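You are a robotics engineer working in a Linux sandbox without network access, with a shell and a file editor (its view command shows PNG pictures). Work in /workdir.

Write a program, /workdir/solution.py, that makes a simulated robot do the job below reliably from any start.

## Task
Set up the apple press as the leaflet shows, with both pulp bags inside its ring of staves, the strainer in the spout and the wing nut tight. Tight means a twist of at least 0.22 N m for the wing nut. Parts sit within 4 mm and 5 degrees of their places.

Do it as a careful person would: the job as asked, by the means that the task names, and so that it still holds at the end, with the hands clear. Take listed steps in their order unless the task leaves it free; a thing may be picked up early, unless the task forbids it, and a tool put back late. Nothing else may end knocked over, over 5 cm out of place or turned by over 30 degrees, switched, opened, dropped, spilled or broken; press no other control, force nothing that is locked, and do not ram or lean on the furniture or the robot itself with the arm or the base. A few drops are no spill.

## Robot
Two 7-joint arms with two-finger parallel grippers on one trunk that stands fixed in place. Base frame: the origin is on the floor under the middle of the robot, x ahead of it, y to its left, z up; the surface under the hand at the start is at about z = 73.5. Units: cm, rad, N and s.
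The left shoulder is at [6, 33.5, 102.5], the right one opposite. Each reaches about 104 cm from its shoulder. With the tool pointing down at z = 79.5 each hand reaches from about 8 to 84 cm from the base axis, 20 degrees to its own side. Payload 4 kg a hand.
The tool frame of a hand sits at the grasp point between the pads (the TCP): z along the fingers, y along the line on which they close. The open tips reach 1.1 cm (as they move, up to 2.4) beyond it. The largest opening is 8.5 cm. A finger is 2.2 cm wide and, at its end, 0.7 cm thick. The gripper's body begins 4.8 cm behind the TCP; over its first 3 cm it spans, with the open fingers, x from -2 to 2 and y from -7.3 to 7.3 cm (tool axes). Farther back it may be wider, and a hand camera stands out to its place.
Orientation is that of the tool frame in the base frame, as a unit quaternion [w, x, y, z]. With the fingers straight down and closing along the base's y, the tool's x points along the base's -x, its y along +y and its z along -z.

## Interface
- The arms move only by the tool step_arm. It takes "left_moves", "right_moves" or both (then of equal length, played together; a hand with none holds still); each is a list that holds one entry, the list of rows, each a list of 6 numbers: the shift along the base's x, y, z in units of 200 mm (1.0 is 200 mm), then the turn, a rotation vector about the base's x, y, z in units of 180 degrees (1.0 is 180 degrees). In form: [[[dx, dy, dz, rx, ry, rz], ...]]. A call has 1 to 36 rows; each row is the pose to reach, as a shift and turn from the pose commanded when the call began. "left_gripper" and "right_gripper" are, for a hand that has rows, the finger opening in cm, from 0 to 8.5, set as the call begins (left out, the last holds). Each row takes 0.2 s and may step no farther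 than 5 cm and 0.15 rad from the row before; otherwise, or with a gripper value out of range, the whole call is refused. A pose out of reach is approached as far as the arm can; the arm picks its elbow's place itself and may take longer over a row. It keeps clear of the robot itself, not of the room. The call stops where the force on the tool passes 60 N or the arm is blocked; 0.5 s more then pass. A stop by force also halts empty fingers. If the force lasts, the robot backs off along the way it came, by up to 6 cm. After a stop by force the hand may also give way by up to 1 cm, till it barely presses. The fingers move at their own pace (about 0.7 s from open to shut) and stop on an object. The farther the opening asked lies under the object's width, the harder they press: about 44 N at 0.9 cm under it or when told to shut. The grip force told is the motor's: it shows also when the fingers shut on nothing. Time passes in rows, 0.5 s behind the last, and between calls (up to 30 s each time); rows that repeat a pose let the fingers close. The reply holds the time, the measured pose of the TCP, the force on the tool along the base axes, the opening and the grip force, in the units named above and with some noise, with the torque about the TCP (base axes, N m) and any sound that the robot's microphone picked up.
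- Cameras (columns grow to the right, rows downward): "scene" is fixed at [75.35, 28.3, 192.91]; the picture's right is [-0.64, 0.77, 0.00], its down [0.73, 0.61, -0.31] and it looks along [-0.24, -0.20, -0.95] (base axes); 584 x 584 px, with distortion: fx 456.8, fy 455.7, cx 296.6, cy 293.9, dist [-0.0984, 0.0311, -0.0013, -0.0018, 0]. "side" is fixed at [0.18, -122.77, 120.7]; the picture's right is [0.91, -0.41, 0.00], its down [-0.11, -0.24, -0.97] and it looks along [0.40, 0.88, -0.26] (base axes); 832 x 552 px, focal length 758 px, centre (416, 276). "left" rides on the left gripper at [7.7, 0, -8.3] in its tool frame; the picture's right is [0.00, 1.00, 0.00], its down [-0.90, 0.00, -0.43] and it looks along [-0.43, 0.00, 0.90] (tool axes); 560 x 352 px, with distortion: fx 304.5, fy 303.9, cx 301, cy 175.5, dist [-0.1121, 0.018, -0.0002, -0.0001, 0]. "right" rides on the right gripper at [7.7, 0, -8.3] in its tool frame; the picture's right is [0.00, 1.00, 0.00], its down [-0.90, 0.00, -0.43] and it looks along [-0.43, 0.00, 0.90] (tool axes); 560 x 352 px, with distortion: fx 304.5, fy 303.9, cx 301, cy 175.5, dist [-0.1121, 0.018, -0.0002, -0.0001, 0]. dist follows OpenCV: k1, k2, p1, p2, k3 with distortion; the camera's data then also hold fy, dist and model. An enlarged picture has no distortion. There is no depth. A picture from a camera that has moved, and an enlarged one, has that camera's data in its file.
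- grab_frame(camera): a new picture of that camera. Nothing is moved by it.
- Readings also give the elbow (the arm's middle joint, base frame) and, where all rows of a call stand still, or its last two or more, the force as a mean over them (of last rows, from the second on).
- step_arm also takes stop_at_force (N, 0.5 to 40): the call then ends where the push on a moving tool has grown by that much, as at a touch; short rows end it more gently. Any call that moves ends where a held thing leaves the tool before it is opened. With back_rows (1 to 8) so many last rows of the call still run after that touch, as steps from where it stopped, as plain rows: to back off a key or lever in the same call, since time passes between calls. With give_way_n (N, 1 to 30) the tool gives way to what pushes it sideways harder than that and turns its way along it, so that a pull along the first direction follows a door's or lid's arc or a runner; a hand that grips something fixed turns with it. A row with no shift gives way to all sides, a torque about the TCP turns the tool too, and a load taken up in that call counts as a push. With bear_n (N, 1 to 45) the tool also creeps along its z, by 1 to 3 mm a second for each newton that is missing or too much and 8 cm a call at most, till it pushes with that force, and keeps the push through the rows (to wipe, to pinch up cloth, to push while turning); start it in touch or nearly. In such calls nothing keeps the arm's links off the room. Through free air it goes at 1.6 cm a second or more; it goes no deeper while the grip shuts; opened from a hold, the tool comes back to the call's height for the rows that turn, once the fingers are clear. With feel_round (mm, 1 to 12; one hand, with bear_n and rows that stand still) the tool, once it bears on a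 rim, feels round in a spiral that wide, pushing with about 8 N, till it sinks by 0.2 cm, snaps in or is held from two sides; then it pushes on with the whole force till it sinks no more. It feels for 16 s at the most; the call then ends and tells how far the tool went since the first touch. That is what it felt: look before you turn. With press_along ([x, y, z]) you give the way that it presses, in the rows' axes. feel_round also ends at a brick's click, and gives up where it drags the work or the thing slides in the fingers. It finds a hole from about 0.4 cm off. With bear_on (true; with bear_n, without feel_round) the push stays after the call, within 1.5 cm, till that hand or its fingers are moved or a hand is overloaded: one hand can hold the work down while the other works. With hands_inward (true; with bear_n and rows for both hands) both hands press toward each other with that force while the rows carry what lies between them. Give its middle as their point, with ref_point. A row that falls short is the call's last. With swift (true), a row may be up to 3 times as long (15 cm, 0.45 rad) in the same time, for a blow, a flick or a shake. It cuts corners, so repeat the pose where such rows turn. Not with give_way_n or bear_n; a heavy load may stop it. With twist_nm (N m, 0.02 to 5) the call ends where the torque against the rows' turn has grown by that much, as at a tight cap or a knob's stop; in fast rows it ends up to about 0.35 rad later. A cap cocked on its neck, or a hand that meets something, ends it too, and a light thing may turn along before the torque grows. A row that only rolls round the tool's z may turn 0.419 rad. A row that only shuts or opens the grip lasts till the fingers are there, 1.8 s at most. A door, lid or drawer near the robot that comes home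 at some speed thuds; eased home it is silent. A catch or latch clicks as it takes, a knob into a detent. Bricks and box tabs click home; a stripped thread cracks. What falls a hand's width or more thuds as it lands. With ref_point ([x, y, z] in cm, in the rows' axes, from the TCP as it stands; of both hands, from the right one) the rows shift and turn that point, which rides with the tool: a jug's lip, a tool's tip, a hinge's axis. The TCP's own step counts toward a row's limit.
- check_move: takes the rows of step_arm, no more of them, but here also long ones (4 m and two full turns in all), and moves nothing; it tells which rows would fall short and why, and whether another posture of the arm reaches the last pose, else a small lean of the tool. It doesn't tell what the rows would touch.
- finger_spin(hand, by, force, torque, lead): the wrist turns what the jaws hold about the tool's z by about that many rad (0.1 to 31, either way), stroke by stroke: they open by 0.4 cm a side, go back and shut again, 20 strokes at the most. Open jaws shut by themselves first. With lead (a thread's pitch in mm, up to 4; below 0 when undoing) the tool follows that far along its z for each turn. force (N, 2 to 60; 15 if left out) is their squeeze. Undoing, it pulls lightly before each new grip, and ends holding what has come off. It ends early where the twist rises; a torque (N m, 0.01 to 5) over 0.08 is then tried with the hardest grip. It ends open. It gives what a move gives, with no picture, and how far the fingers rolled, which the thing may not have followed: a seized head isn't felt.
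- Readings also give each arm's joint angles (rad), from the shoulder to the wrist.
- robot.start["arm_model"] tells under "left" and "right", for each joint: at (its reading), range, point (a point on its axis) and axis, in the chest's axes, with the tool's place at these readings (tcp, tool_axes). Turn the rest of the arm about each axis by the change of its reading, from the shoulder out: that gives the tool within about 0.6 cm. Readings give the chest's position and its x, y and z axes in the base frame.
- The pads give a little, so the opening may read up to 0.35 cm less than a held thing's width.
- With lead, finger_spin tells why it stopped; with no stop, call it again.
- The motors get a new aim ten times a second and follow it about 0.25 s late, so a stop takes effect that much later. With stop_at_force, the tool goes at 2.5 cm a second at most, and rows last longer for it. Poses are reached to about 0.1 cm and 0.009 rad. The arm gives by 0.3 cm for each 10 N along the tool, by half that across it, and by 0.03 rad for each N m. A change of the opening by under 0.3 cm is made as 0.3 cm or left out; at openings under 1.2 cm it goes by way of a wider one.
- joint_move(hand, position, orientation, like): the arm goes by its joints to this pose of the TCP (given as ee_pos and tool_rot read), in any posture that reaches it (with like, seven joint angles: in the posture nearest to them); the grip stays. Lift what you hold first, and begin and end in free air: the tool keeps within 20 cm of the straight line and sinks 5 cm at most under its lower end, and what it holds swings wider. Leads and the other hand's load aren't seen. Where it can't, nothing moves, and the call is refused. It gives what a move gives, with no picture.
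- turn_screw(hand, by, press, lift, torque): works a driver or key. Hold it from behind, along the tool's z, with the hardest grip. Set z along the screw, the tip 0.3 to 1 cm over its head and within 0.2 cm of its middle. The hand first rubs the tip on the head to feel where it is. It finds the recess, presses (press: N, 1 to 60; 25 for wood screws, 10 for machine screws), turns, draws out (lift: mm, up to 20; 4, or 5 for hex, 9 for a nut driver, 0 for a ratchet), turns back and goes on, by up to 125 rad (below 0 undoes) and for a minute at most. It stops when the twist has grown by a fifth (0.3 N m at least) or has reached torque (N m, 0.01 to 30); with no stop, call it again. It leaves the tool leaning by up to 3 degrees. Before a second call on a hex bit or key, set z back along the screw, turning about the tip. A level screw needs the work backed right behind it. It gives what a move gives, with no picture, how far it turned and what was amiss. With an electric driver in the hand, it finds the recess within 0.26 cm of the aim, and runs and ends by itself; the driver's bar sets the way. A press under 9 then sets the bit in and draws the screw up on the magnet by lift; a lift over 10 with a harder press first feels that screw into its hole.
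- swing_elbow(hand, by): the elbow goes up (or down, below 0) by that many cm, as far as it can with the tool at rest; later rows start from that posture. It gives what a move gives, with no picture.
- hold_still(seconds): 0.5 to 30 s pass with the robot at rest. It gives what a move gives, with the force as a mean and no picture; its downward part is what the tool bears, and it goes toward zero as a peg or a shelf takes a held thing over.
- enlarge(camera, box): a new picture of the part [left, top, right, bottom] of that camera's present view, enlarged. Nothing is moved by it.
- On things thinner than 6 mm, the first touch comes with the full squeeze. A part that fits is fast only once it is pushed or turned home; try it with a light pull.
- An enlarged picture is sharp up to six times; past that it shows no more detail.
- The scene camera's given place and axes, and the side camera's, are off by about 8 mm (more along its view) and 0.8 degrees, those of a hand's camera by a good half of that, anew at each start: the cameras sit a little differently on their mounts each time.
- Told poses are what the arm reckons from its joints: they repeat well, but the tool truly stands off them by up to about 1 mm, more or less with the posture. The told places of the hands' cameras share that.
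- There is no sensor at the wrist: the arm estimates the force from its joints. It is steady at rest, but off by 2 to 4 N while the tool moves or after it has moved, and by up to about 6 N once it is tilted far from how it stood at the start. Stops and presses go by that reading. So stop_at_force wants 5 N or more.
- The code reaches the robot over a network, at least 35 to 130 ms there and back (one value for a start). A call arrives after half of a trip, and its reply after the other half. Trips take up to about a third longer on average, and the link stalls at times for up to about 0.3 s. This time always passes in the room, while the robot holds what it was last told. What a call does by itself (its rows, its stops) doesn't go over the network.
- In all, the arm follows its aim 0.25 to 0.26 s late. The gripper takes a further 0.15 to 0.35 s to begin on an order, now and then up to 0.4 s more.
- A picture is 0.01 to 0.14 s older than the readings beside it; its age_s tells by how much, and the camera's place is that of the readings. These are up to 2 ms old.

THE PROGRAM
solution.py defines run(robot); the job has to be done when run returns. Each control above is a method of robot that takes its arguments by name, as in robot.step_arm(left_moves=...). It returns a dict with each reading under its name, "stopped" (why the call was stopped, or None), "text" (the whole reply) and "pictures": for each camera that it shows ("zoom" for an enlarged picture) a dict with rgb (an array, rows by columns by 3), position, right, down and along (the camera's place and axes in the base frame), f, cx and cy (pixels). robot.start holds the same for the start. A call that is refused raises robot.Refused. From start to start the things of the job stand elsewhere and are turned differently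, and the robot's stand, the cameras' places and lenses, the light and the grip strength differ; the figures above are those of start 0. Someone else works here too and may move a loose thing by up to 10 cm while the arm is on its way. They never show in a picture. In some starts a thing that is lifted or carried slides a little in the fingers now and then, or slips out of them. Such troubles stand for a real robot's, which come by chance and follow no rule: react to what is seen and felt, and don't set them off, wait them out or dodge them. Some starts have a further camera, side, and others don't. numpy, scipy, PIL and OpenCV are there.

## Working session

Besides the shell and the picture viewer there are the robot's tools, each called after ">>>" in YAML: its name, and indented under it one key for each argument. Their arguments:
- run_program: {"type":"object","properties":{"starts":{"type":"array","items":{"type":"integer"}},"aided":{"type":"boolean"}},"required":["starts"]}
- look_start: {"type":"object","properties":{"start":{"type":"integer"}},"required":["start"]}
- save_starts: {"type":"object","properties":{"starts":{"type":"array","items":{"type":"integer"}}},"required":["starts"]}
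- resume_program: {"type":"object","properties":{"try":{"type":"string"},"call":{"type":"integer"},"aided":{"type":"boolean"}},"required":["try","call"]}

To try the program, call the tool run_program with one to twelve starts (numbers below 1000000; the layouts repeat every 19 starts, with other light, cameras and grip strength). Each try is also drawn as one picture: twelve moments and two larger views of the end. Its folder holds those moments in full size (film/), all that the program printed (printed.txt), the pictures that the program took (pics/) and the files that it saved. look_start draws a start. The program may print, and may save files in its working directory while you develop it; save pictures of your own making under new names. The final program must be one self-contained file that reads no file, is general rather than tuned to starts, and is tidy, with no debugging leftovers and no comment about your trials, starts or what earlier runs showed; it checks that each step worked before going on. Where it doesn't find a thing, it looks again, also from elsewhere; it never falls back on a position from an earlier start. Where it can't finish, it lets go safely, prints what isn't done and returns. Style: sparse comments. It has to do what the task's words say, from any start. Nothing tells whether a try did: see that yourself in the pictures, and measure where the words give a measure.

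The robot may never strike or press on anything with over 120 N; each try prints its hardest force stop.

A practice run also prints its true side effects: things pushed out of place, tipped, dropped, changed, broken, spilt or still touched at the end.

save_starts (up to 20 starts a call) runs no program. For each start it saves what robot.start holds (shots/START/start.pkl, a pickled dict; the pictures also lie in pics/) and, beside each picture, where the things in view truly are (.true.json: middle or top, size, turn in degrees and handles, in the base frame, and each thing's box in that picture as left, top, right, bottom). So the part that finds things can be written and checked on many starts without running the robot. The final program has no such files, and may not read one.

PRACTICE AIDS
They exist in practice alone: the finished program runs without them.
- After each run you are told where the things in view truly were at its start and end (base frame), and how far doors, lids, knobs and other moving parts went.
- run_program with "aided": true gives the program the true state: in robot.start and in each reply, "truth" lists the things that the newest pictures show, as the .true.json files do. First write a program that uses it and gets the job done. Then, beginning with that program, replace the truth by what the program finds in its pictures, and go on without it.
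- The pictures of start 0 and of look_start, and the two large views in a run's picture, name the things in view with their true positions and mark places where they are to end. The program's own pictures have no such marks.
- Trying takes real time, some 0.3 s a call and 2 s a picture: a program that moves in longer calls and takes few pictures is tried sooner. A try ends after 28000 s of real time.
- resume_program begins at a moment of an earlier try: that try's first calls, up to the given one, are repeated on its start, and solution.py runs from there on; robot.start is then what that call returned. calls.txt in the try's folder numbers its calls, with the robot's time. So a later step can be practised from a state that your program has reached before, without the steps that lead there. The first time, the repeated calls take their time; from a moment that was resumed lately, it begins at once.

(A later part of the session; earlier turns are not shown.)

```bash
cd /workdir && ls && cat build.sh && wc -l src/*.py
```

```text
build.sh
pics
runs
shots
solution.py
src
src_v1
start0
w
#!/bin/bash
# build.sh            -> final solution;  build.sh w/x.py -> debug build with that driver
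cd /workdir
if [ -z "$1" ]; then cat src/*.py > solution.py; else cat src/*.py w/dbg.py "$1" > solution.py; fi
python -c "import ast;ast.parse(open('/workdir/solution.py').read())"
  124 src/00_head.py
  138 src/10_arm.py
  215 src/20_parts.py
  258 src/30_vision.py
  100 src/40_motion.py
   73 src/45_grasps.py
  103 src/50_scene.py
  195 src/60_job.py
 1206 total
```

```bash
cd /workdir && cat src/00_head.py src/10_arm.py src/20_parts.py
```

```text
"""Sets up the apple press: strainer, bags, staves, hoop, plate, block, washer, wing nut."""
import collections
import functools
import itertools

import cv2
import numpy as np
from scipy.spatial.transform import Rotation

PI = np.pi
rad = np.radians
inv = np.linalg.inv
UP = np.array([0.0, 0.0, 1.0])
TABLE = 73.5


class Trouble(Exception):
    """A step did not work out; the job may try it again."""


class Astray(Trouble):
    """A thing is not where it was taken to be."""

    def __init__(self, thing, how):
        super().__init__("the %s %s" % (thing.shape.name, how))
        self.thing = thing


# ---------------------------------------------------------------- geometry (cm, rad; poses are 4 x 4)

def rot_z(a):
    c, s = np.cos(a), np.sin(a)
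    return np.array([[c, -s, 0], [s, c, 0], [0, 0, 1.0]])


def rot_y(a):
    c, s = np.cos(a), np.sin(a)
    return np.array([[c, 0, s], [0, 1.0, 0], [-s, 0, c]])


def rot_v(v):
    return cv2.Rodrigues(np.array(v, float))[0]


def log_r(R):
    return Rotation.from_matrix(R).as_rotvec()


def wrap(a, period=2 * PI):
    return (a + period / 2) % period - period / 2


def norm(v):
    return float(np.linalg.norm(v))


def unit(v):
    return v / norm(v)


def pose(p=(0, 0, 0), R=np.eye(3)):
    T = np.eye(4)
    T[:3, :3], T[:3, 3] = R, p
    return T


def flat(x=0.0, y=0.0, z=0.0, yaw=0.0):
    return pose((x, y, z), rot_z(yaw))


def pos(T):
    return T[:3, 3]


def yaw_of(T):
    return np.arctan2(T[1, 0], T[0, 0])


def tilt_of(T):
    return np.arccos(min(abs(T[2, 2]), 1))


def apply(T, points):
    return np.asarray(points, float) @ T[:3, :3].T + T[:3, 3]


def shifted(T, shift):
    return pose(pos(T) + shift, T[:3, :3])


def raised(T, height):
    return shifted(T, height * UP)


def turned(T, turn, point):
    """T turned by a rotation vector about a point."""
    R = rot_v(turn)
    return pose(point + R @ (pos(T) - point), R @ T[:3, :3])


def difference(A, B):
    """Shift and rotation vector that lead from A to B."""
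    return pos(B) - pos(A), log_r(B[:3, :3] @ A[:3, :3].T)


def blend(A, B, t):
    shift, turn = difference(A, B)
    return pose(pos(A) + t * shift, rot_v(t * turn) @ A[:3, :3])


def between(stations, step, turn_step):
    """Poses in short steps from the first station through the others."""
    poses = []
    for A, B in zip(stations, stations[1:]):
        shift, turn = difference(A, B)
        n = int(max(norm(shift) / step, norm(turn) / turn_step)) + 1
        poses += [blend(A, B, k / n) for k in range(1, n + 1)]
    return poses


def hand_rot(yaw, pitch=0.0):
    """Fingers down, camera behind the heading yaw; pitch swings the fingers under the camera."""
    return rot_z(yaw) @ rot_y(pitch) @ np.diag([-1.0, 1.0, -1.0])



# ---------------------------------------------------------------- arms

CAMERA_PITCH = np.arcsin(0.43)
MOUNT = pose((7.7, 0.0, -8.3), rot_y(-CAMERA_PITCH) @ rot_z(PI / 2))
WIDE = 8.5


def reach(gap):
    """How far the finger tips stand beyond the TCP at this opening."""
    return 2.42 - 5.7 * (1 - np.sqrt(1 - ((gap / 2 - 0.6) / 5.7) ** 2))


def floats(values):
    return [float(v) for v in values]


class Arm:
    def __init__(self, robot, side):
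        self.robot, self.side = robot, side
        self.sign = 1.0 if side == "left" else -1.0
        self.mirror = np.diag([1.0, self.sign, 1.0])
        model = robot.start["arm_model"][side]
        points = np.array(model["point"])
        self.shoulder = points[1] + robot.start["chest position"]
        self.upper, self.fore = norm(points[3] - points[1]), norm(points[5] - points[3])
        self.hand = norm(points[5] - model["tcp"])
        self.low, self.high = np.array(model["range"]).T
        self.lens = robot.start["pictures"][side]
        self.cam_error, self.calibrated = np.eye(4), False
        self.held, self.held_gap = None, 0.0
        self.read(robot.start)

    def read(self, reply, aim=None):
        s = self.side
        w, x, y, z = reply[s + "_tool_rot"]
        self.T = pose(reply[s + "_ee_pos"], Rotation.from_quat([x, y, z, w]).as_matrix())
        self.q = np.array(reply[s + "_joint angles"], float)
        self.force = np.array(reply[s + "_force"], float)
        self.torque = np.array(reply[s + "_torque"], float)
        self.gap = float(np.clip(reply[s + "_finger_gap"], 0, WIDE))
        self.stopped, self.text = reply["stopped"], reply["text"]
        self.aim = aim if aim is not None and not self.stopped and norm(pos(aim) - pos(self.T)) < 0.3 else self.T
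        if self.held and self.gap < self.held_gap - min(0.8, 0.6 * self.held_gap):
            raise Astray(self.let_go(), "slipped out of the fingers")

    def let_go(self, holder=None):
        thing, self.held = self.held, None
        thing.put(thing.T, holder)
        return thing

    def forward(self, q):
        R = rot_z(-q[0]) @ rot_y(q[1])
        p = self.upper * R[:, 2]
        R = R @ rot_z(q[2]) @ rot_y(q[3])
        p = p + self.fore * R[:, 2]
        R = R @ rot_z(q[4]) @ rot_y(q[5]) @ rot_z(q[6] + PI)
        M = self.mirror
        return pose(self.shoulder + M @ (p + self.hand * R[:, 2]), M @ R @ M)

    def solve(self, T):
        """Joint angles with the elbow up and a cost that grows near the limits, or (None, inf)."""
        M, R = self.mirror, T[:3, :3]
        w = M @ (pos(T) - self.hand * R[:, 2] - self.shoulder)
        d, a, b = norm(w), self.upper, self.fore
        if not 26.0 < d < a + b - 0.5:
            return None, np.inf
        u = w / d
        up = unit(UP - u[2] * u)
        aside = np.cross(up, u)
        along = (a * a - b * b + d * d) / (2 * d)
        best = None, np.inf
        for swivel in (0.3, 0.0, 0.6, -0.3, 0.9):
            e = along * u + np.sqrt(a * a - along ** 2) * (np.cos(swivel) * up + np.sin(swivel) * aside)
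            q1, q2 = -np.arctan2(e[1], e[0]), np.arccos(e[2] / a)
            F = rot_z(-q1) @ rot_y(q2)
            f = F.T @ (w - e) / b
            q3, q4 = np.arctan2(f[1], f[0]), np.arccos(min(f[2], 1))
            W = (F @ rot_z(q3) @ rot_y(q4)).T @ M @ R @ M
            q5, q6 = np.arctan2(W[1, 2], W[0, 2]), np.arccos(min(W[2, 2], 1))
            q = np.array([q1, q2, q3, q4, q5, q6, wrap(np.arctan2(W[2, 1], -W[2, 0]) - PI)])
            room = np.minimum(q - self.low, self.high - q)
            if room.min() < 0.1:
                continue
            tight = np.maximum(0, 1 - np.append(room, (q2, q6, 0.8 * (q4 - 0.15))) / 0.45)
            cost = 3 * (tight ** 2).sum() + 0.5 * (swivel - 0.3) ** 2 + 0.3 * max(0, abs(q5) - 1.2) ** 2
            if cost < best[1]:
                best = q, cost
            if cost < 0.05:
                break
        return best

    def swing(self, T, q):
        x, y, z, w = Rotation.from_matrix(T[:3, :3]).as_quat()
        self.read(self.robot.joint_move(hand=self.side, position=floats(pos(T)), orientation=floats((w, x, y, z)),
                                        like=floats(q)), T)

    def play(self, poses, grip=None, **options):
        """One call through these TCP poses."""
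        steps = [difference(self.aim, T) for T in poses]
        options[self.side + "_moves"] = [[floats(np.r_[shift / 20, turn / PI]) for shift, turn in steps]]
        if grip is not None:
            options[self.side + "_gripper"] = float(np.clip(grip, 0, WIDE))
        self.read(self.robot.step_arm(**options), poses[-1])

    def move(self, *stations, step=2.5, **options):
        """Straight lines through these poses."""
        poses = between([self.aim, *stations], step, 0.1)
        while poses:
            self.play(poses[:35] + poses[:35][-1:], **options)
            poses = [] if self.stopped else poses[35:]

    def settle(self, T, tolerance=0.06):
        for _ in range(3):
            shift, turn = difference(self.T, T)
            if norm(shift * [1, 1, 0.5]) < tolerance and norm(turn) < 0.007:
                return
            self.aim = blend(self.aim, self.T, 0.4)
            self.move(T)

    def jaws(self, opening):
        if abs(opening - self.gap) > 0.2:
            self.play([self.aim] * 2, grip=opening)

    def view(self, points=None):
        """A picture of the hand's camera, enlarged round the given points."""
        if points is None:
            picture = self.robot.grab_frame(camera=self.side)["pictures"][self.side]
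        else:
            size = np.array(self.lens["rgb"].shape[1::-1], float)
            q = apply(inv(self.T @ MOUNT @ self.cam_error), points)
            uv = np.clip(q[:, :2] / np.maximum(q[:, 2:], 1) * self.lens["f"] + [self.lens["cx"], self.lens["cy"]], 0, size)
            half = size / 2 * np.clip(((np.ptp(uv, axis=0) + 8) / size).max(), 0.2, 1)
            middle = np.clip((uv.min(0) + uv.max(0)) / 2, half, size - half)
            picture = self.robot.enlarge(camera=self.side, box=floats(np.r_[middle - half, middle + half]))["pictures"]["zoom"]
        return View(picture, pos(self.T), self.gap, self.cam_error, 0.15 if self.calibrated else 0.6)


# ---------------------------------------------------------------- shapes of the parts

def disc(r, n=48):
    a = np.arange(n) * 2 * PI / n
    return r * np.c_[np.cos(a), np.sin(a)]


def oblong(hx, hy, x=0.0, y=0.0):
    return np.array([[-hx, -hy], [hx, -hy], [hx, hy], [-hx, hy]]) + [x, y]


def stack(*layers):
    """Corners of a convex solid from (outline, height) layers."""
    return np.vstack([np.c_[xy, np.full(len(xy), z)] for xy, z in layers])


def prism(xy, z0, z1):
    return stack((xy, z0), (xy, z1))


def drum(r, z0, z1, bevel):
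    return stack((disc(r - bevel), z0), (disc(r), z0 + bevel), (disc(r), z1 - bevel), (disc(r - bevel), z1))


def along(points, spacing, closed=True, measure=None):
    """Evenly spaced points on a polyline, with its direction there."""
    points = np.asarray(points, float)
    measure = points if measure is None else measure
    if closed:
        points, measure = np.vstack([points, points[:1]]), np.vstack([measure, measure[:1]])
    s = np.r_[0, np.cumsum(np.linalg.norm(np.diff(measure, axis=0), axis=1))]
    n = int(np.clip(s[-1] / spacing, 2, 400))
    at = (np.arange(n) + 0.5) * s[-1] / n
    i = np.searchsorted(s, at) - 1
    d = points[i + 1] - points[i]
    return points[i] + d * ((at - s[i]) / (s[i + 1] - s[i]))[:, None], d / np.linalg.norm(d, axis=1)[:, None]


def crease(xy, z, spacing, shade=0, closed=True):
    """An edge seen from above: point, direction and shade (1: brighter on its left, -1: darker)."""
    P, D = along(np.c_[xy, np.full(len(xy), z)], spacing, closed)
    return np.c_[P, D, np.full(len(P), shade)]


def border(xy, z0, z1, spacing, closed=True):
    """An upright wall round the left of a polyline: point, outward normal, foot and top."""
    P, D = along(xy, spacing, closed)
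    return np.c_[P, D[:, 1], -D[:, 0], np.tile([z0, z1], (len(P), 1))]


def turn_creases(E, a):
    return np.c_[E[:, :3] @ rot_z(a).T, E[:, 3:6] @ rot_z(a).T, E[:, 6]]


def box(hx, hy, z0, z1, x=0.0, y=0.0):
    return [0, x, y, hx, hy, z0, z1]


def ring(r0, r1, z0, z1):
    return [1, 0, 0, r0 or -r1, r1, z0, z1]


def skin(block):
    kind, x, y, a, b, z0, z1 = block
    xy = disc(b, int(np.clip(6 * b, 8, 48))) if kind else np.vstack([oblong(a, b, x, y), along(oblong(a, b, x, y), 1.5)[0]])
    return stack(*[(xy, z) for z in np.linspace(z0, z1, int((z1 - z0) / 2) + 2)])


class Posture:
    """A way to rest on the table, with the borders and some inner points that show from above."""

    def __init__(self, borders, core=(), period=2 * PI, local=np.eye(4)):
        self.borders, self.core, self.period, self.local = np.vstack(borders), np.array(core, float), period, local


class Shape:
    """bulk is the room taken; solids (by their outlines) and creases give the edges to fit."""

    def __init__(self, name, bulk, solids=(), creases=(), postures=(), colour="warm", period=2 * PI):
        self.name, self.solids, self.postures, self.colour, self.period = name, list(solids), list(postures), colour, period
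        self.bulk = np.array(bulk, float)
        self.creases = np.vstack(creases) if creases else np.zeros((0, 7))
        self.cloud = np.vstack([skin(b) for b in self.bulk])
        self.low, self.high = self.cloud.min(0), self.cloud.max(0)
        self.middle = (self.low + self.high) / 2
        self.radius = np.linalg.norm(self.cloud - self.middle, axis=1).max()

    def distance(self, P):
        """Signed distance of points in the shape's frame from its bulk."""
        kind, x, y, a, b, z0, z1 = self.bulk.T
        x, y, z = P[..., :1] - x, P[..., 1:2] - y, P[..., 2:]
        r = np.hypot(x, y)
        d = np.array([np.where(kind, a - r, abs(x) - a), np.where(kind, r - b, abs(y) - b), np.maximum(z0 - z, z - z1)])
        return (np.sqrt((np.maximum(d, 0) ** 2).sum(0)) + np.minimum(d.max(0), 0)).min(-1)

    def turns(self):
        """The turns that leave the shape the same."""
        return [flat(yaw=a) for a in np.arange(0, 2 * PI - 0.01, self.period or rad(15))]


class Thing:
    """A shape at a place; it moves along with its holder."""

    def __init__(self, shape, local, holder=None):
        self.shape, self.local, self.holder = shape, local, holder

    @property
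    def T(self):
        return self.holder.T @ self.local if self.holder else self.local

    @property
    def middle(self):
        return apply(self.T, self.shape.middle)

    def put(self, T, holder):
        self.local, self.holder = inv(holder.T) @ T if holder else T, holder


def clearance(shape, T, things, enough):
    """The least distance between a shape and these things, if that is less than enough."""
    least = enough
    for thing in things:
        other, M = thing.shape, inv(T) @ thing.T
        if shape.distance(apply(M, other.middle)) > other.radius + least:
            continue
        for A, B, N in ((shape, other, M), (other, shape, inv(M))):
            P = apply(N, B.cloud)
            P = P[((P > A.low - least) & (P < A.high + least)).all(1)]
            if len(P) and least > 0:
                least = min(least, A.distance(P).min())
    return least


@functools.lru_cache(None)
def hand_shape(gap):
    """Fingers, knuckles, body, wrist and camera in the tool frame."""
    tip, g = reach(gap), gap / 2
    parts = [(1.1, g, g + 0.7, tip - 0.65, tip), (1.1, g, g + 1.33, tip - 4, tip - 0.65),
             (1.3, g, g + 3.1, tip - 5, tip - 4), (1.4, min(g, 1.2), g + 3.7, tip - 5.8, tip - 5),
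             (1.4, min(g, 1.2), g + 4.3, -4.8, tip - 5.8)]
    fingers = [box(hx, (y1 - y0) / 2, z0, z1, 0, side * (y0 + y1) / 2) for hx, y0, y1, z0, z1 in parts for side in (1, -1)]
    return Shape("hand", fingers + [box(2.0, 5.8 + gap / 5.7, -7.8, -4.8), ring(0, 4.4, -24, -7.8), ring(0, 6.5, -36, -24),
                                    box(0.9, 1.8, -12, -7.8, -4.6), box(3.5, 1.8, -13.5, -7.4, 6.8), box(2.2, 4.8, -16.3, -13.5, 5.6)])


FLOOR, SOCKET_TOP, SPINDLE_TOP, RING_R, SLOT_X, BAG_X = 5.0, 7.2, 19.7, 6.0, 12.0, 2.8
SOCKET_ANGLES = rad(15 + 30 * np.arange(12))


def pan_creases():
    socket = np.vstack([crease(oblong(0.886, 1.385, RING_R), SOCKET_TOP, 0.55, 1),
                        crease(oblong(0.722, 1.221, RING_R), SOCKET_TOP, 0.55, -1)])
    out = [turn_creases(socket, a) for a in SOCKET_ANGLES]
    out += [crease(disc(10.6, 180)[6:-5], 6.88, 0.6, 0, False), crease(disc(10.09, 180)[6:-5], 6.88, 0.6, -1, False)]
    for s in (1, -1):
        out.append(crease([(10.7, 1.73 * s), (13.4, 1.73 * s)], 6.84, 0.25, 0, False))
        out += [crease([(x, 0.93 * s), (x, 1.33 * s)], 6.88, 0.1, -shade * s, False)
                for x, shade in ((11.5, 1), (11.7, -1), (12.3, 1), (12.5, -1))]
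    return out


def bag_outline(r, x):
    a = np.linspace(-1, 1, 25) * np.arccos(x / r)
    return r * np.c_[np.cos(a), np.sin(a)] - [BAG_X, 0]


def leaflet_border():
    rise = np.arange(1.0, 12, 1.5)
    sides = [np.c_[0.6 * rise, 21 * s + 0 * rise, 0 * rise, s + 0 * rise, rise, rise] for s in (1, -1)]
    return sides + [border([(0, 21), (0, -21)], 0.2, 0.2, 1.5, False)]


WING = np.array([(1.3, 0.47), (3.7, 1.13), (3.95, 1.39), (3.95, 2.77), (3.76, 3.12), (3.36, 3.3), (2.42, 3.3), (1.3, 2.07)])
RACK_HOLES = [flat(x, y, 0.6) for x in (-5.4, 0, 5.4) for y in (-2.6, 2.6)]
TRAY_SLOT, TRAY_PEG = flat(2.6, 0, 0.4), flat(-2.6, 0, 2.45)

PAN = Shape("pan", [ring(0, 10.6, 0, FLOOR), ring(10.1, 10.6, 0, 6.9), ring(5.1, 7.0, 0, SOCKET_TOP), ring(0, 13.0, 0, 2.5),
                    box(1.7, 1.73, 4.5, 6.85, SLOT_X), ring(0, 0.56, 0, SPINDLE_TOP)], [], pan_creases(),
            [Posture([border(disc(10.5)[2:-1], 4.8, 6.9, 2.2, False),
                      border([(11.2, -1.73), (13.6, -1.73), (13.6, 1.73), (11.2, 1.73)], 4.8, 6.9, 0.8, False)], disc(9.8, 5))],
            "red")
RACK = Shape("rack", [box(7.8, 5.0, 0, 2.4)], [prism(oblong(7.8, 5.0), 0, 2.4)], [],
             [Posture([border(oblong(7.8, 5.0), 0, 2.4, 1.2)], disc(3, 5), PI)], period=PI)
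TRAY = Shape("tray", [box(5.0, 2.2, 0, 1.55)], [prism(oblong(5.0, 2.2), 0, 1.55)], [],
             [Posture([border(oblong(5.0, 2.2), 0, 1.55, 0.8)], [(0, 1.2), (0, -1.2)], PI)], period=PI)
JUG = Shape("jug", [ring(0, 7.5, 0, 28)], [], [], [Posture([border(disc(5.6), 0, 12, 1.2)], disc(3, 5), 0)], period=0)
LEAFLET = Shape("leaflet", [box(9 - 1.2 * k, 21.5, 0, 4 * k + 3, 8.5 + 1.2 * k) for k in range(7)], [], [],
                [Posture(leaflet_border(), [(1, y) for y in (-20, -7, 7, 20)])], "paper")
STRAINER = Shape("strainer", [box(1.3, 0.15, 0, 3.8)], [prism(oblong(1.3, 0.15), 0, 3.8)],
                 [crease(oblong(1.3, 0.15), 3.8, 0.1)], [], "paper", PI)
BAG = Shape("pulp bag", [box(0.9, 4.5, 0, 5.9, -1.1), box(1.6, 3.4, 0, 5.9, -0.4), box(2.0, 1.8, 0, 5.9)],
            [stack((bag_outline(4.4, 0.95), 0), (bag_outline(4.8, 0.8), 1.1), (bag_outline(4.8, 0.8), 5.0),
                   (bag_outline(4.5, 0.95), 5.8))], [],
            [Posture([border(bag_outline(4.75, 0.85), 0.5, 5.4, 0.7)], [(0, 0), (-0.8, 2), (-0.8, -2)])])
STAVE = Shape("stave", [box(1.1, 0.6, 0, 11)],
              [stack((oblong(0.9, 0.4), 0), (oblong(1.1, 0.6), 0.2), (oblong(1.1, 0.6), 10.8), (oblong(0.9, 0.4), 11))],
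              [crease(oblong(0.9, 0.4), 11, 0.12)], [], period=PI)
LUG = np.array([(7.3, -0.68), (8.64, -0.68), (8.64, 0.68), (7.3, 0.68)])
LUGS = Shape("lugs", [box(0.8, 0.7, 0, 2.0, s * 7.85) for s in (1, -1)], [], [crease(s * LUG, 1.85, 0.1, 0, False) for s in (1, -1)])
HOOP = Shape("hoop", [ring(5.9, 7.15, 0, 1.9), *LUGS.bulk], [prism(s * LUG, 0.1, 1.93) for s in (1, -1)],
             [crease(disc(7.08, 120), 1.86, 0.4), crease(disc(5.89, 120), 1.86, 0.4)],
             [Posture([border(disc(7.15), 0, 1.9, 2.0), border(disc(5.9)[::-1], 1.9, 0.3, 2.0)], period=0)], "dark", PI)
PLATE = Shape("plate", [ring(0, 4.9, 0, 1.4), ring(0, 1.6, 0, 3.4)], [drum(4.9, 0, 1.4, 0.2), drum(1.6, 1.3, 3.4, 0.05)],
              [crease(disc(0.655), 3.4, 0.12, -1)], [Posture([border(disc(4.9), 0, 1.3, 1.0)], disc(3, 5), 0)], period=0)
BLOCK = Shape("block", [ring(0, 2.4, 0, 3.6)], [drum(2.4, 0, 3.6, 0.2)], [],
              [Posture([border(disc(2.4), 0.1, 3.5, 0.6)], disc(1.6, 5), 0)], period=0)
WASHER = Shape("washer", [ring(0, 1.6, 0, 0.33)], [drum(1.58, 0, 0.33, 0.03)], [crease(disc(0.74), 0.33, 0.15)],
               [Posture([border(disc(1.6), 0, 0.3, 0.4)], disc(1.15, 5), 0)], "yellow", 0)
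NUT = Shape("wing nut", [ring(0, 1.39, 0, 2.13), box(3.98, 0.35, 0.8, 3.3)],
            [drum(1.39, 0, 2.13, 0.11)] + [np.array([(s * x, y, z) for x, z in WING for y in (-0.35, 0.35)]) for s in (1, -1)],
            [crease(disc(0.8), 2.13, 0.15)],
            [Posture([border(np.vstack([[(1.3, 0)], WING, WING[::-1] * [-1, 1], [(-1.3, 0)]]) - [0, 1.5], 1.2, 1.7, 0.55)],
                     [(0, -0.5), (2.8, 0.6), (-2.8, 0.6)], local=pose((0, -1.5, 1.4), rot_v((-PI / 2, 0, 0))))], "red", PI)
```

```bash
cd /workdir && cat src/30_vision.py src/40_motion.py
```

```text
# ---------------------------------------------------------------- vision

ON_TABLE = np.eye(6)[[0, 1, 5]]
SPANS = (0.4, 0.3, 0.2, 0.15, 0.1, 0.07)


def ramp(x, low, high):
    return np.clip((x - low) / (high - low), 0, 1)


class View:
    """A hand camera's picture without distortion, and where it was taken from."""

    def __init__(self, picture, tcp, gap, error, margin):
        rgb = np.ascontiguousarray(picture["rgb"])
        self.f, self.centre = picture["f"], np.array([picture["cx"], picture["cy"]])
        if picture.get("dist") is not None:
            K = np.array([[self.f, 0, picture["cx"]], [0, picture.get("fy", self.f), picture["cy"]], [0, 0, 1]])
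            straight = K.copy()
            straight[1, 1] = self.f
            rgb = cv2.undistort(rgb, K, np.array(picture["dist"], float), None, straight)
        self.rgb = rgb
        self.img = cv2.GaussianBlur(rgb.astype(np.float32), (0, 0), 0.7)
        u, _, vt = np.linalg.svd(np.array([picture["right"], picture["down"], picture["along"]], float).T)
        self.tool = pose(tcp, u @ vt @ MOUNT[:3, :3].T)
        self.correct(error)
        self.blocked = np.ones(rgb.shape[:2], np.uint8)
        self.blocked[3:-3, 3:-3] = 0
        self.cover([apply(self.tool, prism(oblong(a + margin, b + margin, x, y), z0, z1 + margin))
                    for _, x, y, a, b, z0, z1 in hand_shape(round(gap, 1)).bulk[:10]])
        self.maps = {}

    def correct(self, error):
        T = self.tool @ MOUNT @ error
        self.C, self.R = pos(T), T[:3, :3]

    def project(self, P):
        q = (P - self.C) @ self.R
        return q[..., :2] / np.maximum(q[..., 2:], 0.5) * self.f + self.centre

    def look_up(self, image, P):
        uv = np.rint(self.project(P)).astype(int)
        h, w = image.shape[:2]
        return image[np.clip(uv[..., 1], 0, h - 1), np.clip(uv[..., 0], 0, w - 1)]

    def sees(self, P):
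        return self.look_up(self.blocked, P) == 0

    def cover(self, solids, mask=None):
        for solid in solids:
            hull = cv2.convexHull(np.clip(self.project(solid), -9000, 9000).astype(np.int32))
            cv2.fillConvexPoly(self.blocked if mask is None else mask, hull, 1)

    def colour(self, name):
        """Colour classes from 0 to 1, judged against the table's grey."""
        if not self.maps:
            r, g, b = np.log(self.img + 6).transpose(2, 0, 1)
            grey = (r - b < 0.12) & (g > np.log(50)) & (g < np.log(215)) & (g - r < 0.25) & (self.blocked == 0)
            warm0, red0, light0 = [np.median(c[grey]) if grey.sum() > 200 else np.median(c) for c in (r - b, r - g, g)]
            warm = ramp(r - b - warm0 + 0.15 * ramp(g - light0, 0.2, 0.5) * (g - b - (warm0 - red0) > 0.06), 0.1, 0.22)
            self.maps = dict(warm=warm, red=ramp(r - g - red0, 0.4, 0.6), dark=-g,
                             yellow=ramp(2 * g - r - b, 0.25, 0.5), paper=ramp(np.maximum(r, g) - light0, 0.2, 0.4))
        return self.maps[name]

    def grain(self, blur):
        """Sharp edges as vectors of twice their angle, blurred by so many pixels."""
        sharp = np.log(self.img + 20) - cv2.GaussianBlur(np.log(self.img + 20), (0, 0), 2.0)
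        gx, gy = [cv2.Sobel(sharp, cv2.CV_32F, *order, scale=0.125) for order in ((1, 0), (0, 1))]
        xx, yy, xy = (gx * gx).sum(2), (gy * gy).sum(2), (gx * gy).sum(2)
        floor = 6 * np.median(xx + yy) + 1e-5
        return cv2.GaussianBlur(np.dstack([yy - xx, -2 * xy]) / (xx + yy + floor)[..., None], (0, 0), blur)

    def hidden(self, P, things):
        """Which points lie in or behind these things."""
        rays = (self.C - P) / np.linalg.norm(self.C - P, axis=1)[:, None]
        out = np.zeros(len(P), bool)
        for thing in things:
            to_middle = thing.middle - P
            t = (to_middle * rays).sum(1)
            near = ~out & (np.linalg.norm(to_middle - t[:, None] * rays, axis=1) < thing.shape.radius)
            if near.any():
                M, t = inv(thing.T), np.maximum(t[near] - thing.shape.radius, 0.1)
                start, way = apply(M, P[near]), rays[near] @ M[:3, :3].T
                least = np.inf
                for _ in range(14):
                    d = thing.shape.distance(start + t[:, None] * way)
                    least, t = np.minimum(least, d), t + np.maximum(d, 0.15)
                out[near] = least < 0.02
        return out

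    def edges(self, shape, T, things=()):
        """The shape's edges that this picture should show: points, directions and shades."""
        solids = [apply(T, s) for s in shape.solids]
        E = shape.creases if (self.C - apply(T, shape.high)) @ T[:3, 2] > 0 else shape.creases[:0]
        out = [np.c_[apply(T, E[:, :3]), E[:, 3:6] @ T[:3, :3].T, E[:, 6]]]
        for solid in solids:
            uv = self.project(solid).astype(np.float32)
            hull = cv2.convexHull(uv, returnPoints=False)[:, 0]
            P, D = along(solid[hull], 6.0, measure=uv[hull])
            others = np.zeros_like(self.blocked)
            depth = norm(solid.mean(0) - self.C)
            self.cover([s for s in solids if s is not solid and norm(s.mean(0) - self.C) < depth + 0.5], others)
            out.append(np.c_[P, D, np.zeros(len(P))][self.look_up(others, P) == 0])
        E = np.vstack(out)
        E = E[self.sees(E[:, :3])]
        return E[~self.hidden(E[:, :3], things)]

    def headings(self, P, Q):
        """The picture's directions from points P to Q."""
        d = self.project(Q) - self.project(P)
        return d / (np.linalg.norm(d, axis=-1, keepdims=True) + 1e-9)

    def backing(self, grain, P, d):
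        """How strongly the picture shows an edge along d at P."""
        g = self.look_up(grain, P)
        return self.sees(P) * (g[..., 0] * (d[..., 0] ** 2 - d[..., 1] ** 2) + g[..., 1] * 2 * d[..., 0] * d[..., 1])

    def support(self, shape, T, things=()):
        """The share of the shape's edges that the picture shows, in the direction where it is least."""
        E = self.edges(shape, T, things)
        P, d = E[:, :3], self.headings(E[:, :3], E[:, :3] + 0.01 * E[:, 3:6])
        shown = d[self.backing(self.grain(max(1.2, 0.035 * self.f / norm(pos(T) - self.C))), P, d) > 0.12]
        return np.linalg.eigvals(np.linalg.solve(d.T @ d + 0.5 * np.eye(2), shown.T @ shown)).real.min()

    def match(self, E, span):
        """For each edge point: the way across it, and how far that way the picture's edge lies."""
        P, D = E[:, :3], E[:, 3:6]
        across = np.cross(D, self.C - P)
        across /= np.linalg.norm(across, axis=1)[:, None] + 1e-9
        pixel = (P - self.C) @ self.R[:, 2] / self.f
        width = max(1.5, span / np.median(pixel))
        k = np.arange(-np.ceil(width) - 1, np.ceil(width) + 1.1, 0.5)
        profile = 0
        for j in (-1, 0, 1):
            Q = P[:, None] + pixel[:, None, None] * (across[:, None] * k[:, None] + j * D[:, None])
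            uv = self.project(Q).astype(np.float32)
            profile = profile + cv2.remap(self.img, uv, None, cv2.INTER_LINEAR, borderMode=cv2.BORDER_REPLICATE) / 3
        slope = profile[:, 2:] - profile[:, :-2]
        k = k[1:-1]
        strength = np.linalg.norm(slope, axis=2) * (E[:, 6:] * slope.sum(2) <= 0)
        mid = strength[:, 1:-1]
        merit = np.sqrt(mid) * (mid >= strength[:, 2:]) * (mid > strength[:, :-2]) * np.exp(-0.5 * (k[1:-1] / width) ** 2)
        i, j = np.arange(len(P)), merit.argmax(1) + 1
        a, b, c = strength[i, j - 1], strength[i, j], strength[i, j + 1]
        offset = (k[j] + 0.25 * (a - c) / np.minimum(a - 2 * b + c, -1e-6)) * pixel
        return across, offset, (merit.max(1) > 0) & (b > 5)


def fit(views, shape, T, things=(), spans=SPANS, freedom=None, about=None, arm=None):
    """Moves T along the given twists till the shape's edges lie on the pictures' edges.

    With arm, that hand's camera error is fitted too."""
    if freedom is None:
        freedom = ON_TABLE if shape.period or abs(T[2, 2]) < 0.5 else ON_TABLE[:2]
    for span in spans:
        pivot = pos(T) if about is None else about
        rows, offsets = [], []
        for view in views:
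            E = view.edges(shape, T, things)
            if not len(E):
                continue
            m, offset, found = view.match(E, span)
            J = np.c_[m, np.cross(E[:, :3] - pivot, m)] @ freedom.T
            if arm:
                J = np.c_[J, -m @ view.R, -np.cross(E[:, :3] - view.C, m) @ view.R]
            rows.append(J[found])
            offsets.append(offset[found])
        if sum(map(len, rows)) < 12:
            break
        J, e = np.vstack(rows), np.concatenate(offsets)
        x = np.zeros(J.shape[1])
        for _ in range(8):
            w = 1 / (1 + ((e - J @ x) / (0.35 * span)) ** 2) ** 2
            x = np.linalg.solve(J.T @ (J * w[:, None]) + 0.02 * np.eye(len(x)), J.T @ (w * e))
        twist = x[:len(freedom)] @ freedom
        T = shifted(turned(T, twist[3:], pivot), twist[:3])
        if arm:
            arm.cam_error = arm.cam_error @ pose(x[-6:-3], rot_v(x[-3:]))
            for view in views:
                view.correct(arm.cam_error)
    return T


def best_pose(views, shape, T, poses, things, step):
    """Of poses near T, about step apart, the one whose edges the pictures support most."""
    moves, scores = np.array(poses) @ inv(T), np.zeros(len(poses))
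    for view in views:
        E = view.edges(shape, T, things)
        grain = view.grain(max(0.8, 0.5 * step * view.f / norm(pos(T) - view.C)))
        for i in range(0, len(moves) if len(E) else 0, 500):
            M = moves[i:i + 500]
            P, Q = [X @ M[:, :3, :3].transpose(0, 2, 1) + M[:, None, :3, 3] for X in (E[:, :3], E[:, :3] + 0.01 * E[:, 3:6])]
            scores[i:i + 500] += view.backing(grain, P, view.headings(P, Q)).sum(1)
    return poses[int(scores.argmax())]


def template_scores(views, colour, borders, places, yaw, margin):
    """How well the borders part a colour from the surroundings, for each place."""
    R = rot_z(yaw)[:2, :2]
    xy, normal = places[:, None] + borders[:, :2] @ R.T, borders[:, 2:4] @ R.T
    hits, seen = np.zeros(xy.shape[:2]), np.zeros(xy.shape[:2])
    for view in views:
        height = TABLE + np.where(((view.C[:2] - xy) * normal).sum(2) > 0, borders[:, 4], borders[:, 5])
        inner, outer = np.dstack([xy - margin * normal, height]), np.dstack([xy + 1.3 * margin * normal, height])
        valid = view.sees(inner) & view.sees(outer)
        a, b = view.look_up(view.colour(colour), inner), view.look_up(view.colour(colour), outer)
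        hits += valid * (ramp(a - b, 0.03, 0.2) if colour == "dark" else a * (1 - b))
        seen += valid
    return (hits / np.maximum(seen, 1)).sum(1) / np.maximum((seen > 0).sum(1), 0.7 * len(borders))


def grid(centre, half, step):
    half = np.broadcast_to(half, 2)
    return np.array(list(itertools.product(*[c + np.arange(-h, h + 1e-6, step) for c, h in zip(centre[:2], half)])))


def search(views, shape, posture, centre, half, things=(), count=2):
    """The best poses on the table for a shape within a window, as (score, pose)."""
    score_at = functools.partial(template_scores, views, shape.colour, posture.borders)
    places, inside = grid(centre, half, 0.8), np.linalg.norm(posture.borders[:, :2], axis=1).min()
    for thing in things:
        places = places[thing.shape.distance(apply(inv(thing.T), np.c_[places, np.full(len(places), TABLE + 1)])) > 0.7 * inside]
    found = []
    for yaw in np.arange(0, 0.1 if shape is PAN else posture.period or 0.1, rad(10)):
        near = places
        if len(posture.core):
            core = apply(flat(z=TABLE + posture.borders[:, 5].mean(), yaw=yaw), np.c_[posture.core, np.zeros(len(posture.core))])
            core = np.c_[places, np.zeros(len(places))][:, None] + core
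            seen = np.array([v.sees(core) for v in views])
            hits = np.array([v.look_up(v.colour(shape.colour), core) for v in views]) * seen
            near = places[hits.sum((0, 2)) > 0.55 * seen.sum((0, 2)) + 0.3]
        if len(near):
            scores = score_at(near, yaw, 0.55)
            found += [(scores[i], near[i], yaw) for i in np.argsort(-scores)[:60]]
    peaks = []
    for _, xy, yaw in sorted(found, key=lambda f: -f[0]):
        if len(peaks) < count and all(norm(xy - other) > 1.2 * shape.radius for other, _ in peaks):
            peaks.append((xy, yaw))
    out = []
    for xy, yaw in peaks:
        for window, step, turn, margin in ((0.8, 0.27, rad(4), 0.35), (0.24, 0.12, rad(1.5), 0.22)):
            near = grid(xy, window, step)
            tries = yaw + turn * np.arange(-2, 3) if posture.period else np.zeros(1)
            if shape is PAN and margin > 0.3:
                tries = np.arange(0, 2 * PI, turn)
            scores = np.array([score_at(near, a, margin) for a in tries])
            i, j = np.nonzero(scores >= scores.max() - 0.005)
            xy, yaw = near[j].mean(0), tries[i[0]] + wrap(tries[i] - tries[i[0]]).mean()
        out.append((float(score_at(xy[None], yaw, 0.5)[0]), flat(*xy, TABLE, yaw) @ posture.local))
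    return out


def hoop_pose(views, T, things):
    """The hoop near T: first its ring, then its lugs, by their edges alone."""
    T = best_pose(views, HOOP, T, [shifted(T, (x, y, 0)) for x, y in grid((0, 0), 2.1, 0.14)], things, 0.14)
    return best_pose(views, LUGS, T, [T @ flat(yaw=a) for a in rad(np.arange(0, 180, 0.7))], (), 0.14)



# ---------------------------------------------------------------- free paths and viewpoints

CLUTTER = Shape("whatever may have been moved", [box(90, 120, 0, 3.0, 60)])
CLUTTER.cloud = CLUTTER.cloud[:0]


class Bench:
    """The two arms among the things on the table."""

    def __init__(self, robot):
        self.robot = robot
        self.left, self.right = self.arms = Arm(robot, "left"), Arm(robot, "right")
        self.things, self.parked = [], set()

    def others(self, *apart):
        return [t for t in self.things if t not in apart]

    def room(self, arm, T, enough):
        """The clearance of a hand, with what it holds, at a pose."""
        things = self.others(arm.held) + [Thing(CLUTTER, flat(z=TABLE))]
        least = clearance(hand_shape(round(arm.gap, 1)), T, things, enough)
        return clearance(arm.held.shape, T @ arm.held.local, things, least) if arm.held else least

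    def ascent(self, arm, T, level):
        """Poses straight up from T that lean toward the shoulder where the arm needs it."""
        poses, axis, lean = [T], unit(np.cross(UP, arm.shoulder - pos(T))), 0
        limit = max(1.2, min(arm.solve(T)[1], 3) + 0.3)
        rise = max(0, level - T[2, 3])
        for height in np.linspace(0, rise, int(np.ceil(rise / 2.5)) + 1)[1:]:
            leans = [(a, turned(raised(T, height), rad(a) * axis, pos(T) + height * UP)) for a in range(lean, 50, 3)]
            lean, P = next(((a, P) for a, P in leans if arm.solve(P)[1] < limit), (None, None))
            if P is None:
                return None
            poses.append(P)
        return poses

    def route(self, arm, goal):
        """The lowest way up, across by the joints and down that keeps clear of everything."""
        best = -np.inf, None
        for level in np.arange(min(arm.T[2, 3], goal[2, 3], 120), 126, 3.0):
            up, down = self.ascent(arm, arm.aim, level), self.ascent(arm, goal, level)
            if not up or not down:
                continue
            q0, q1 = arm.solve(up[-1])[0] if len(up) > 1 else arm.q, arm.solve(down[-1])[0]
            if q1 is None:
                continue
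            errors = [pos(up[-1]) - pos(arm.forward(q0)), pos(down[-1]) - pos(arm.forward(q1))]
            least = 3.5
            for t in np.linspace(0, 1, int(abs(q1 - q0).max() / 0.09 + norm(pos(goal) - pos(arm.T)) / 5) + 2):
                least = self.room(arm, shifted(arm.forward(q0 + t * (q1 - q0)), (1 - t) * errors[0] + t * errors[1]), least)
                if least <= max(best[0], 0):
                    break
            if least > best[0]:
                best = least, (up, down[::-1], q1)
            if least >= 3.5:
                break
        if best[0] < 1.0:
            raise Trouble("no free way for the %s arm" % arm.side)
        return best[1]

    def travel(self, arm, goal, alone=True):
        if alone:
            self.park(self.left if arm is self.right else self.right)
        self.parked.discard(arm)
        up, down, q = self.route(arm, goal)
        if len(up) > 1:
            arm.move(*up[1:])
        arm.swing(down[0], q)
        if len(down) > 1:
            arm.move(*down[1:])

    def park(self, arm):
        if arm not in self.parked:
            self.travel(arm, pose((30, 54 * arm.sign, 110), hand_rot(PI)), alone=False)
            self.parked.add(arm)

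    def viewpoints(self, arm, point, distance, tilts=(0, 12, 24, 36)):
        """Poses from which the hand's camera faces a point, as (cost, pose), cheapest first."""
        axis, found = unit(np.cross(UP, arm.shoulder - point)), []
        for tilt, yaw in itertools.product(rad(tilts), rad(np.arange(0, 360, 20))):
            R = rot_v(tilt * axis) @ hand_rot(yaw, CAMERA_PITCH) @ MOUNT[:3, :3]
            T = pose(point - distance * R[:, 2], R) @ inv(MOUNT)
            q, cost = arm.solve(T)
            if cost < 1.5:
                found.append((cost + 2 * tilt + 0.1 * abs(q[4:] - arm.q[4:]).sum(), T))
        return (f for f in sorted(found, key=lambda f: f[0]) if self.room(arm, f[1], 3.5) >= 3.5)

    def overlook(self, point, distance=34):
        """Brings a camera above a point and returns its arm."""
        options = [(cost + 0.3 * (arm in self.parked), T, arm) for arm in self.arms
                   for cost, T in itertools.islice(self.viewpoints(arm, point, distance), 1)]
        if not options:
            raise Trouble("no camera gets a view of the place")
        _, T, arm = min(options, key=lambda o: o[0])
        self.travel(arm, T)
        arm.jaws(WIDE)
        return arm
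```

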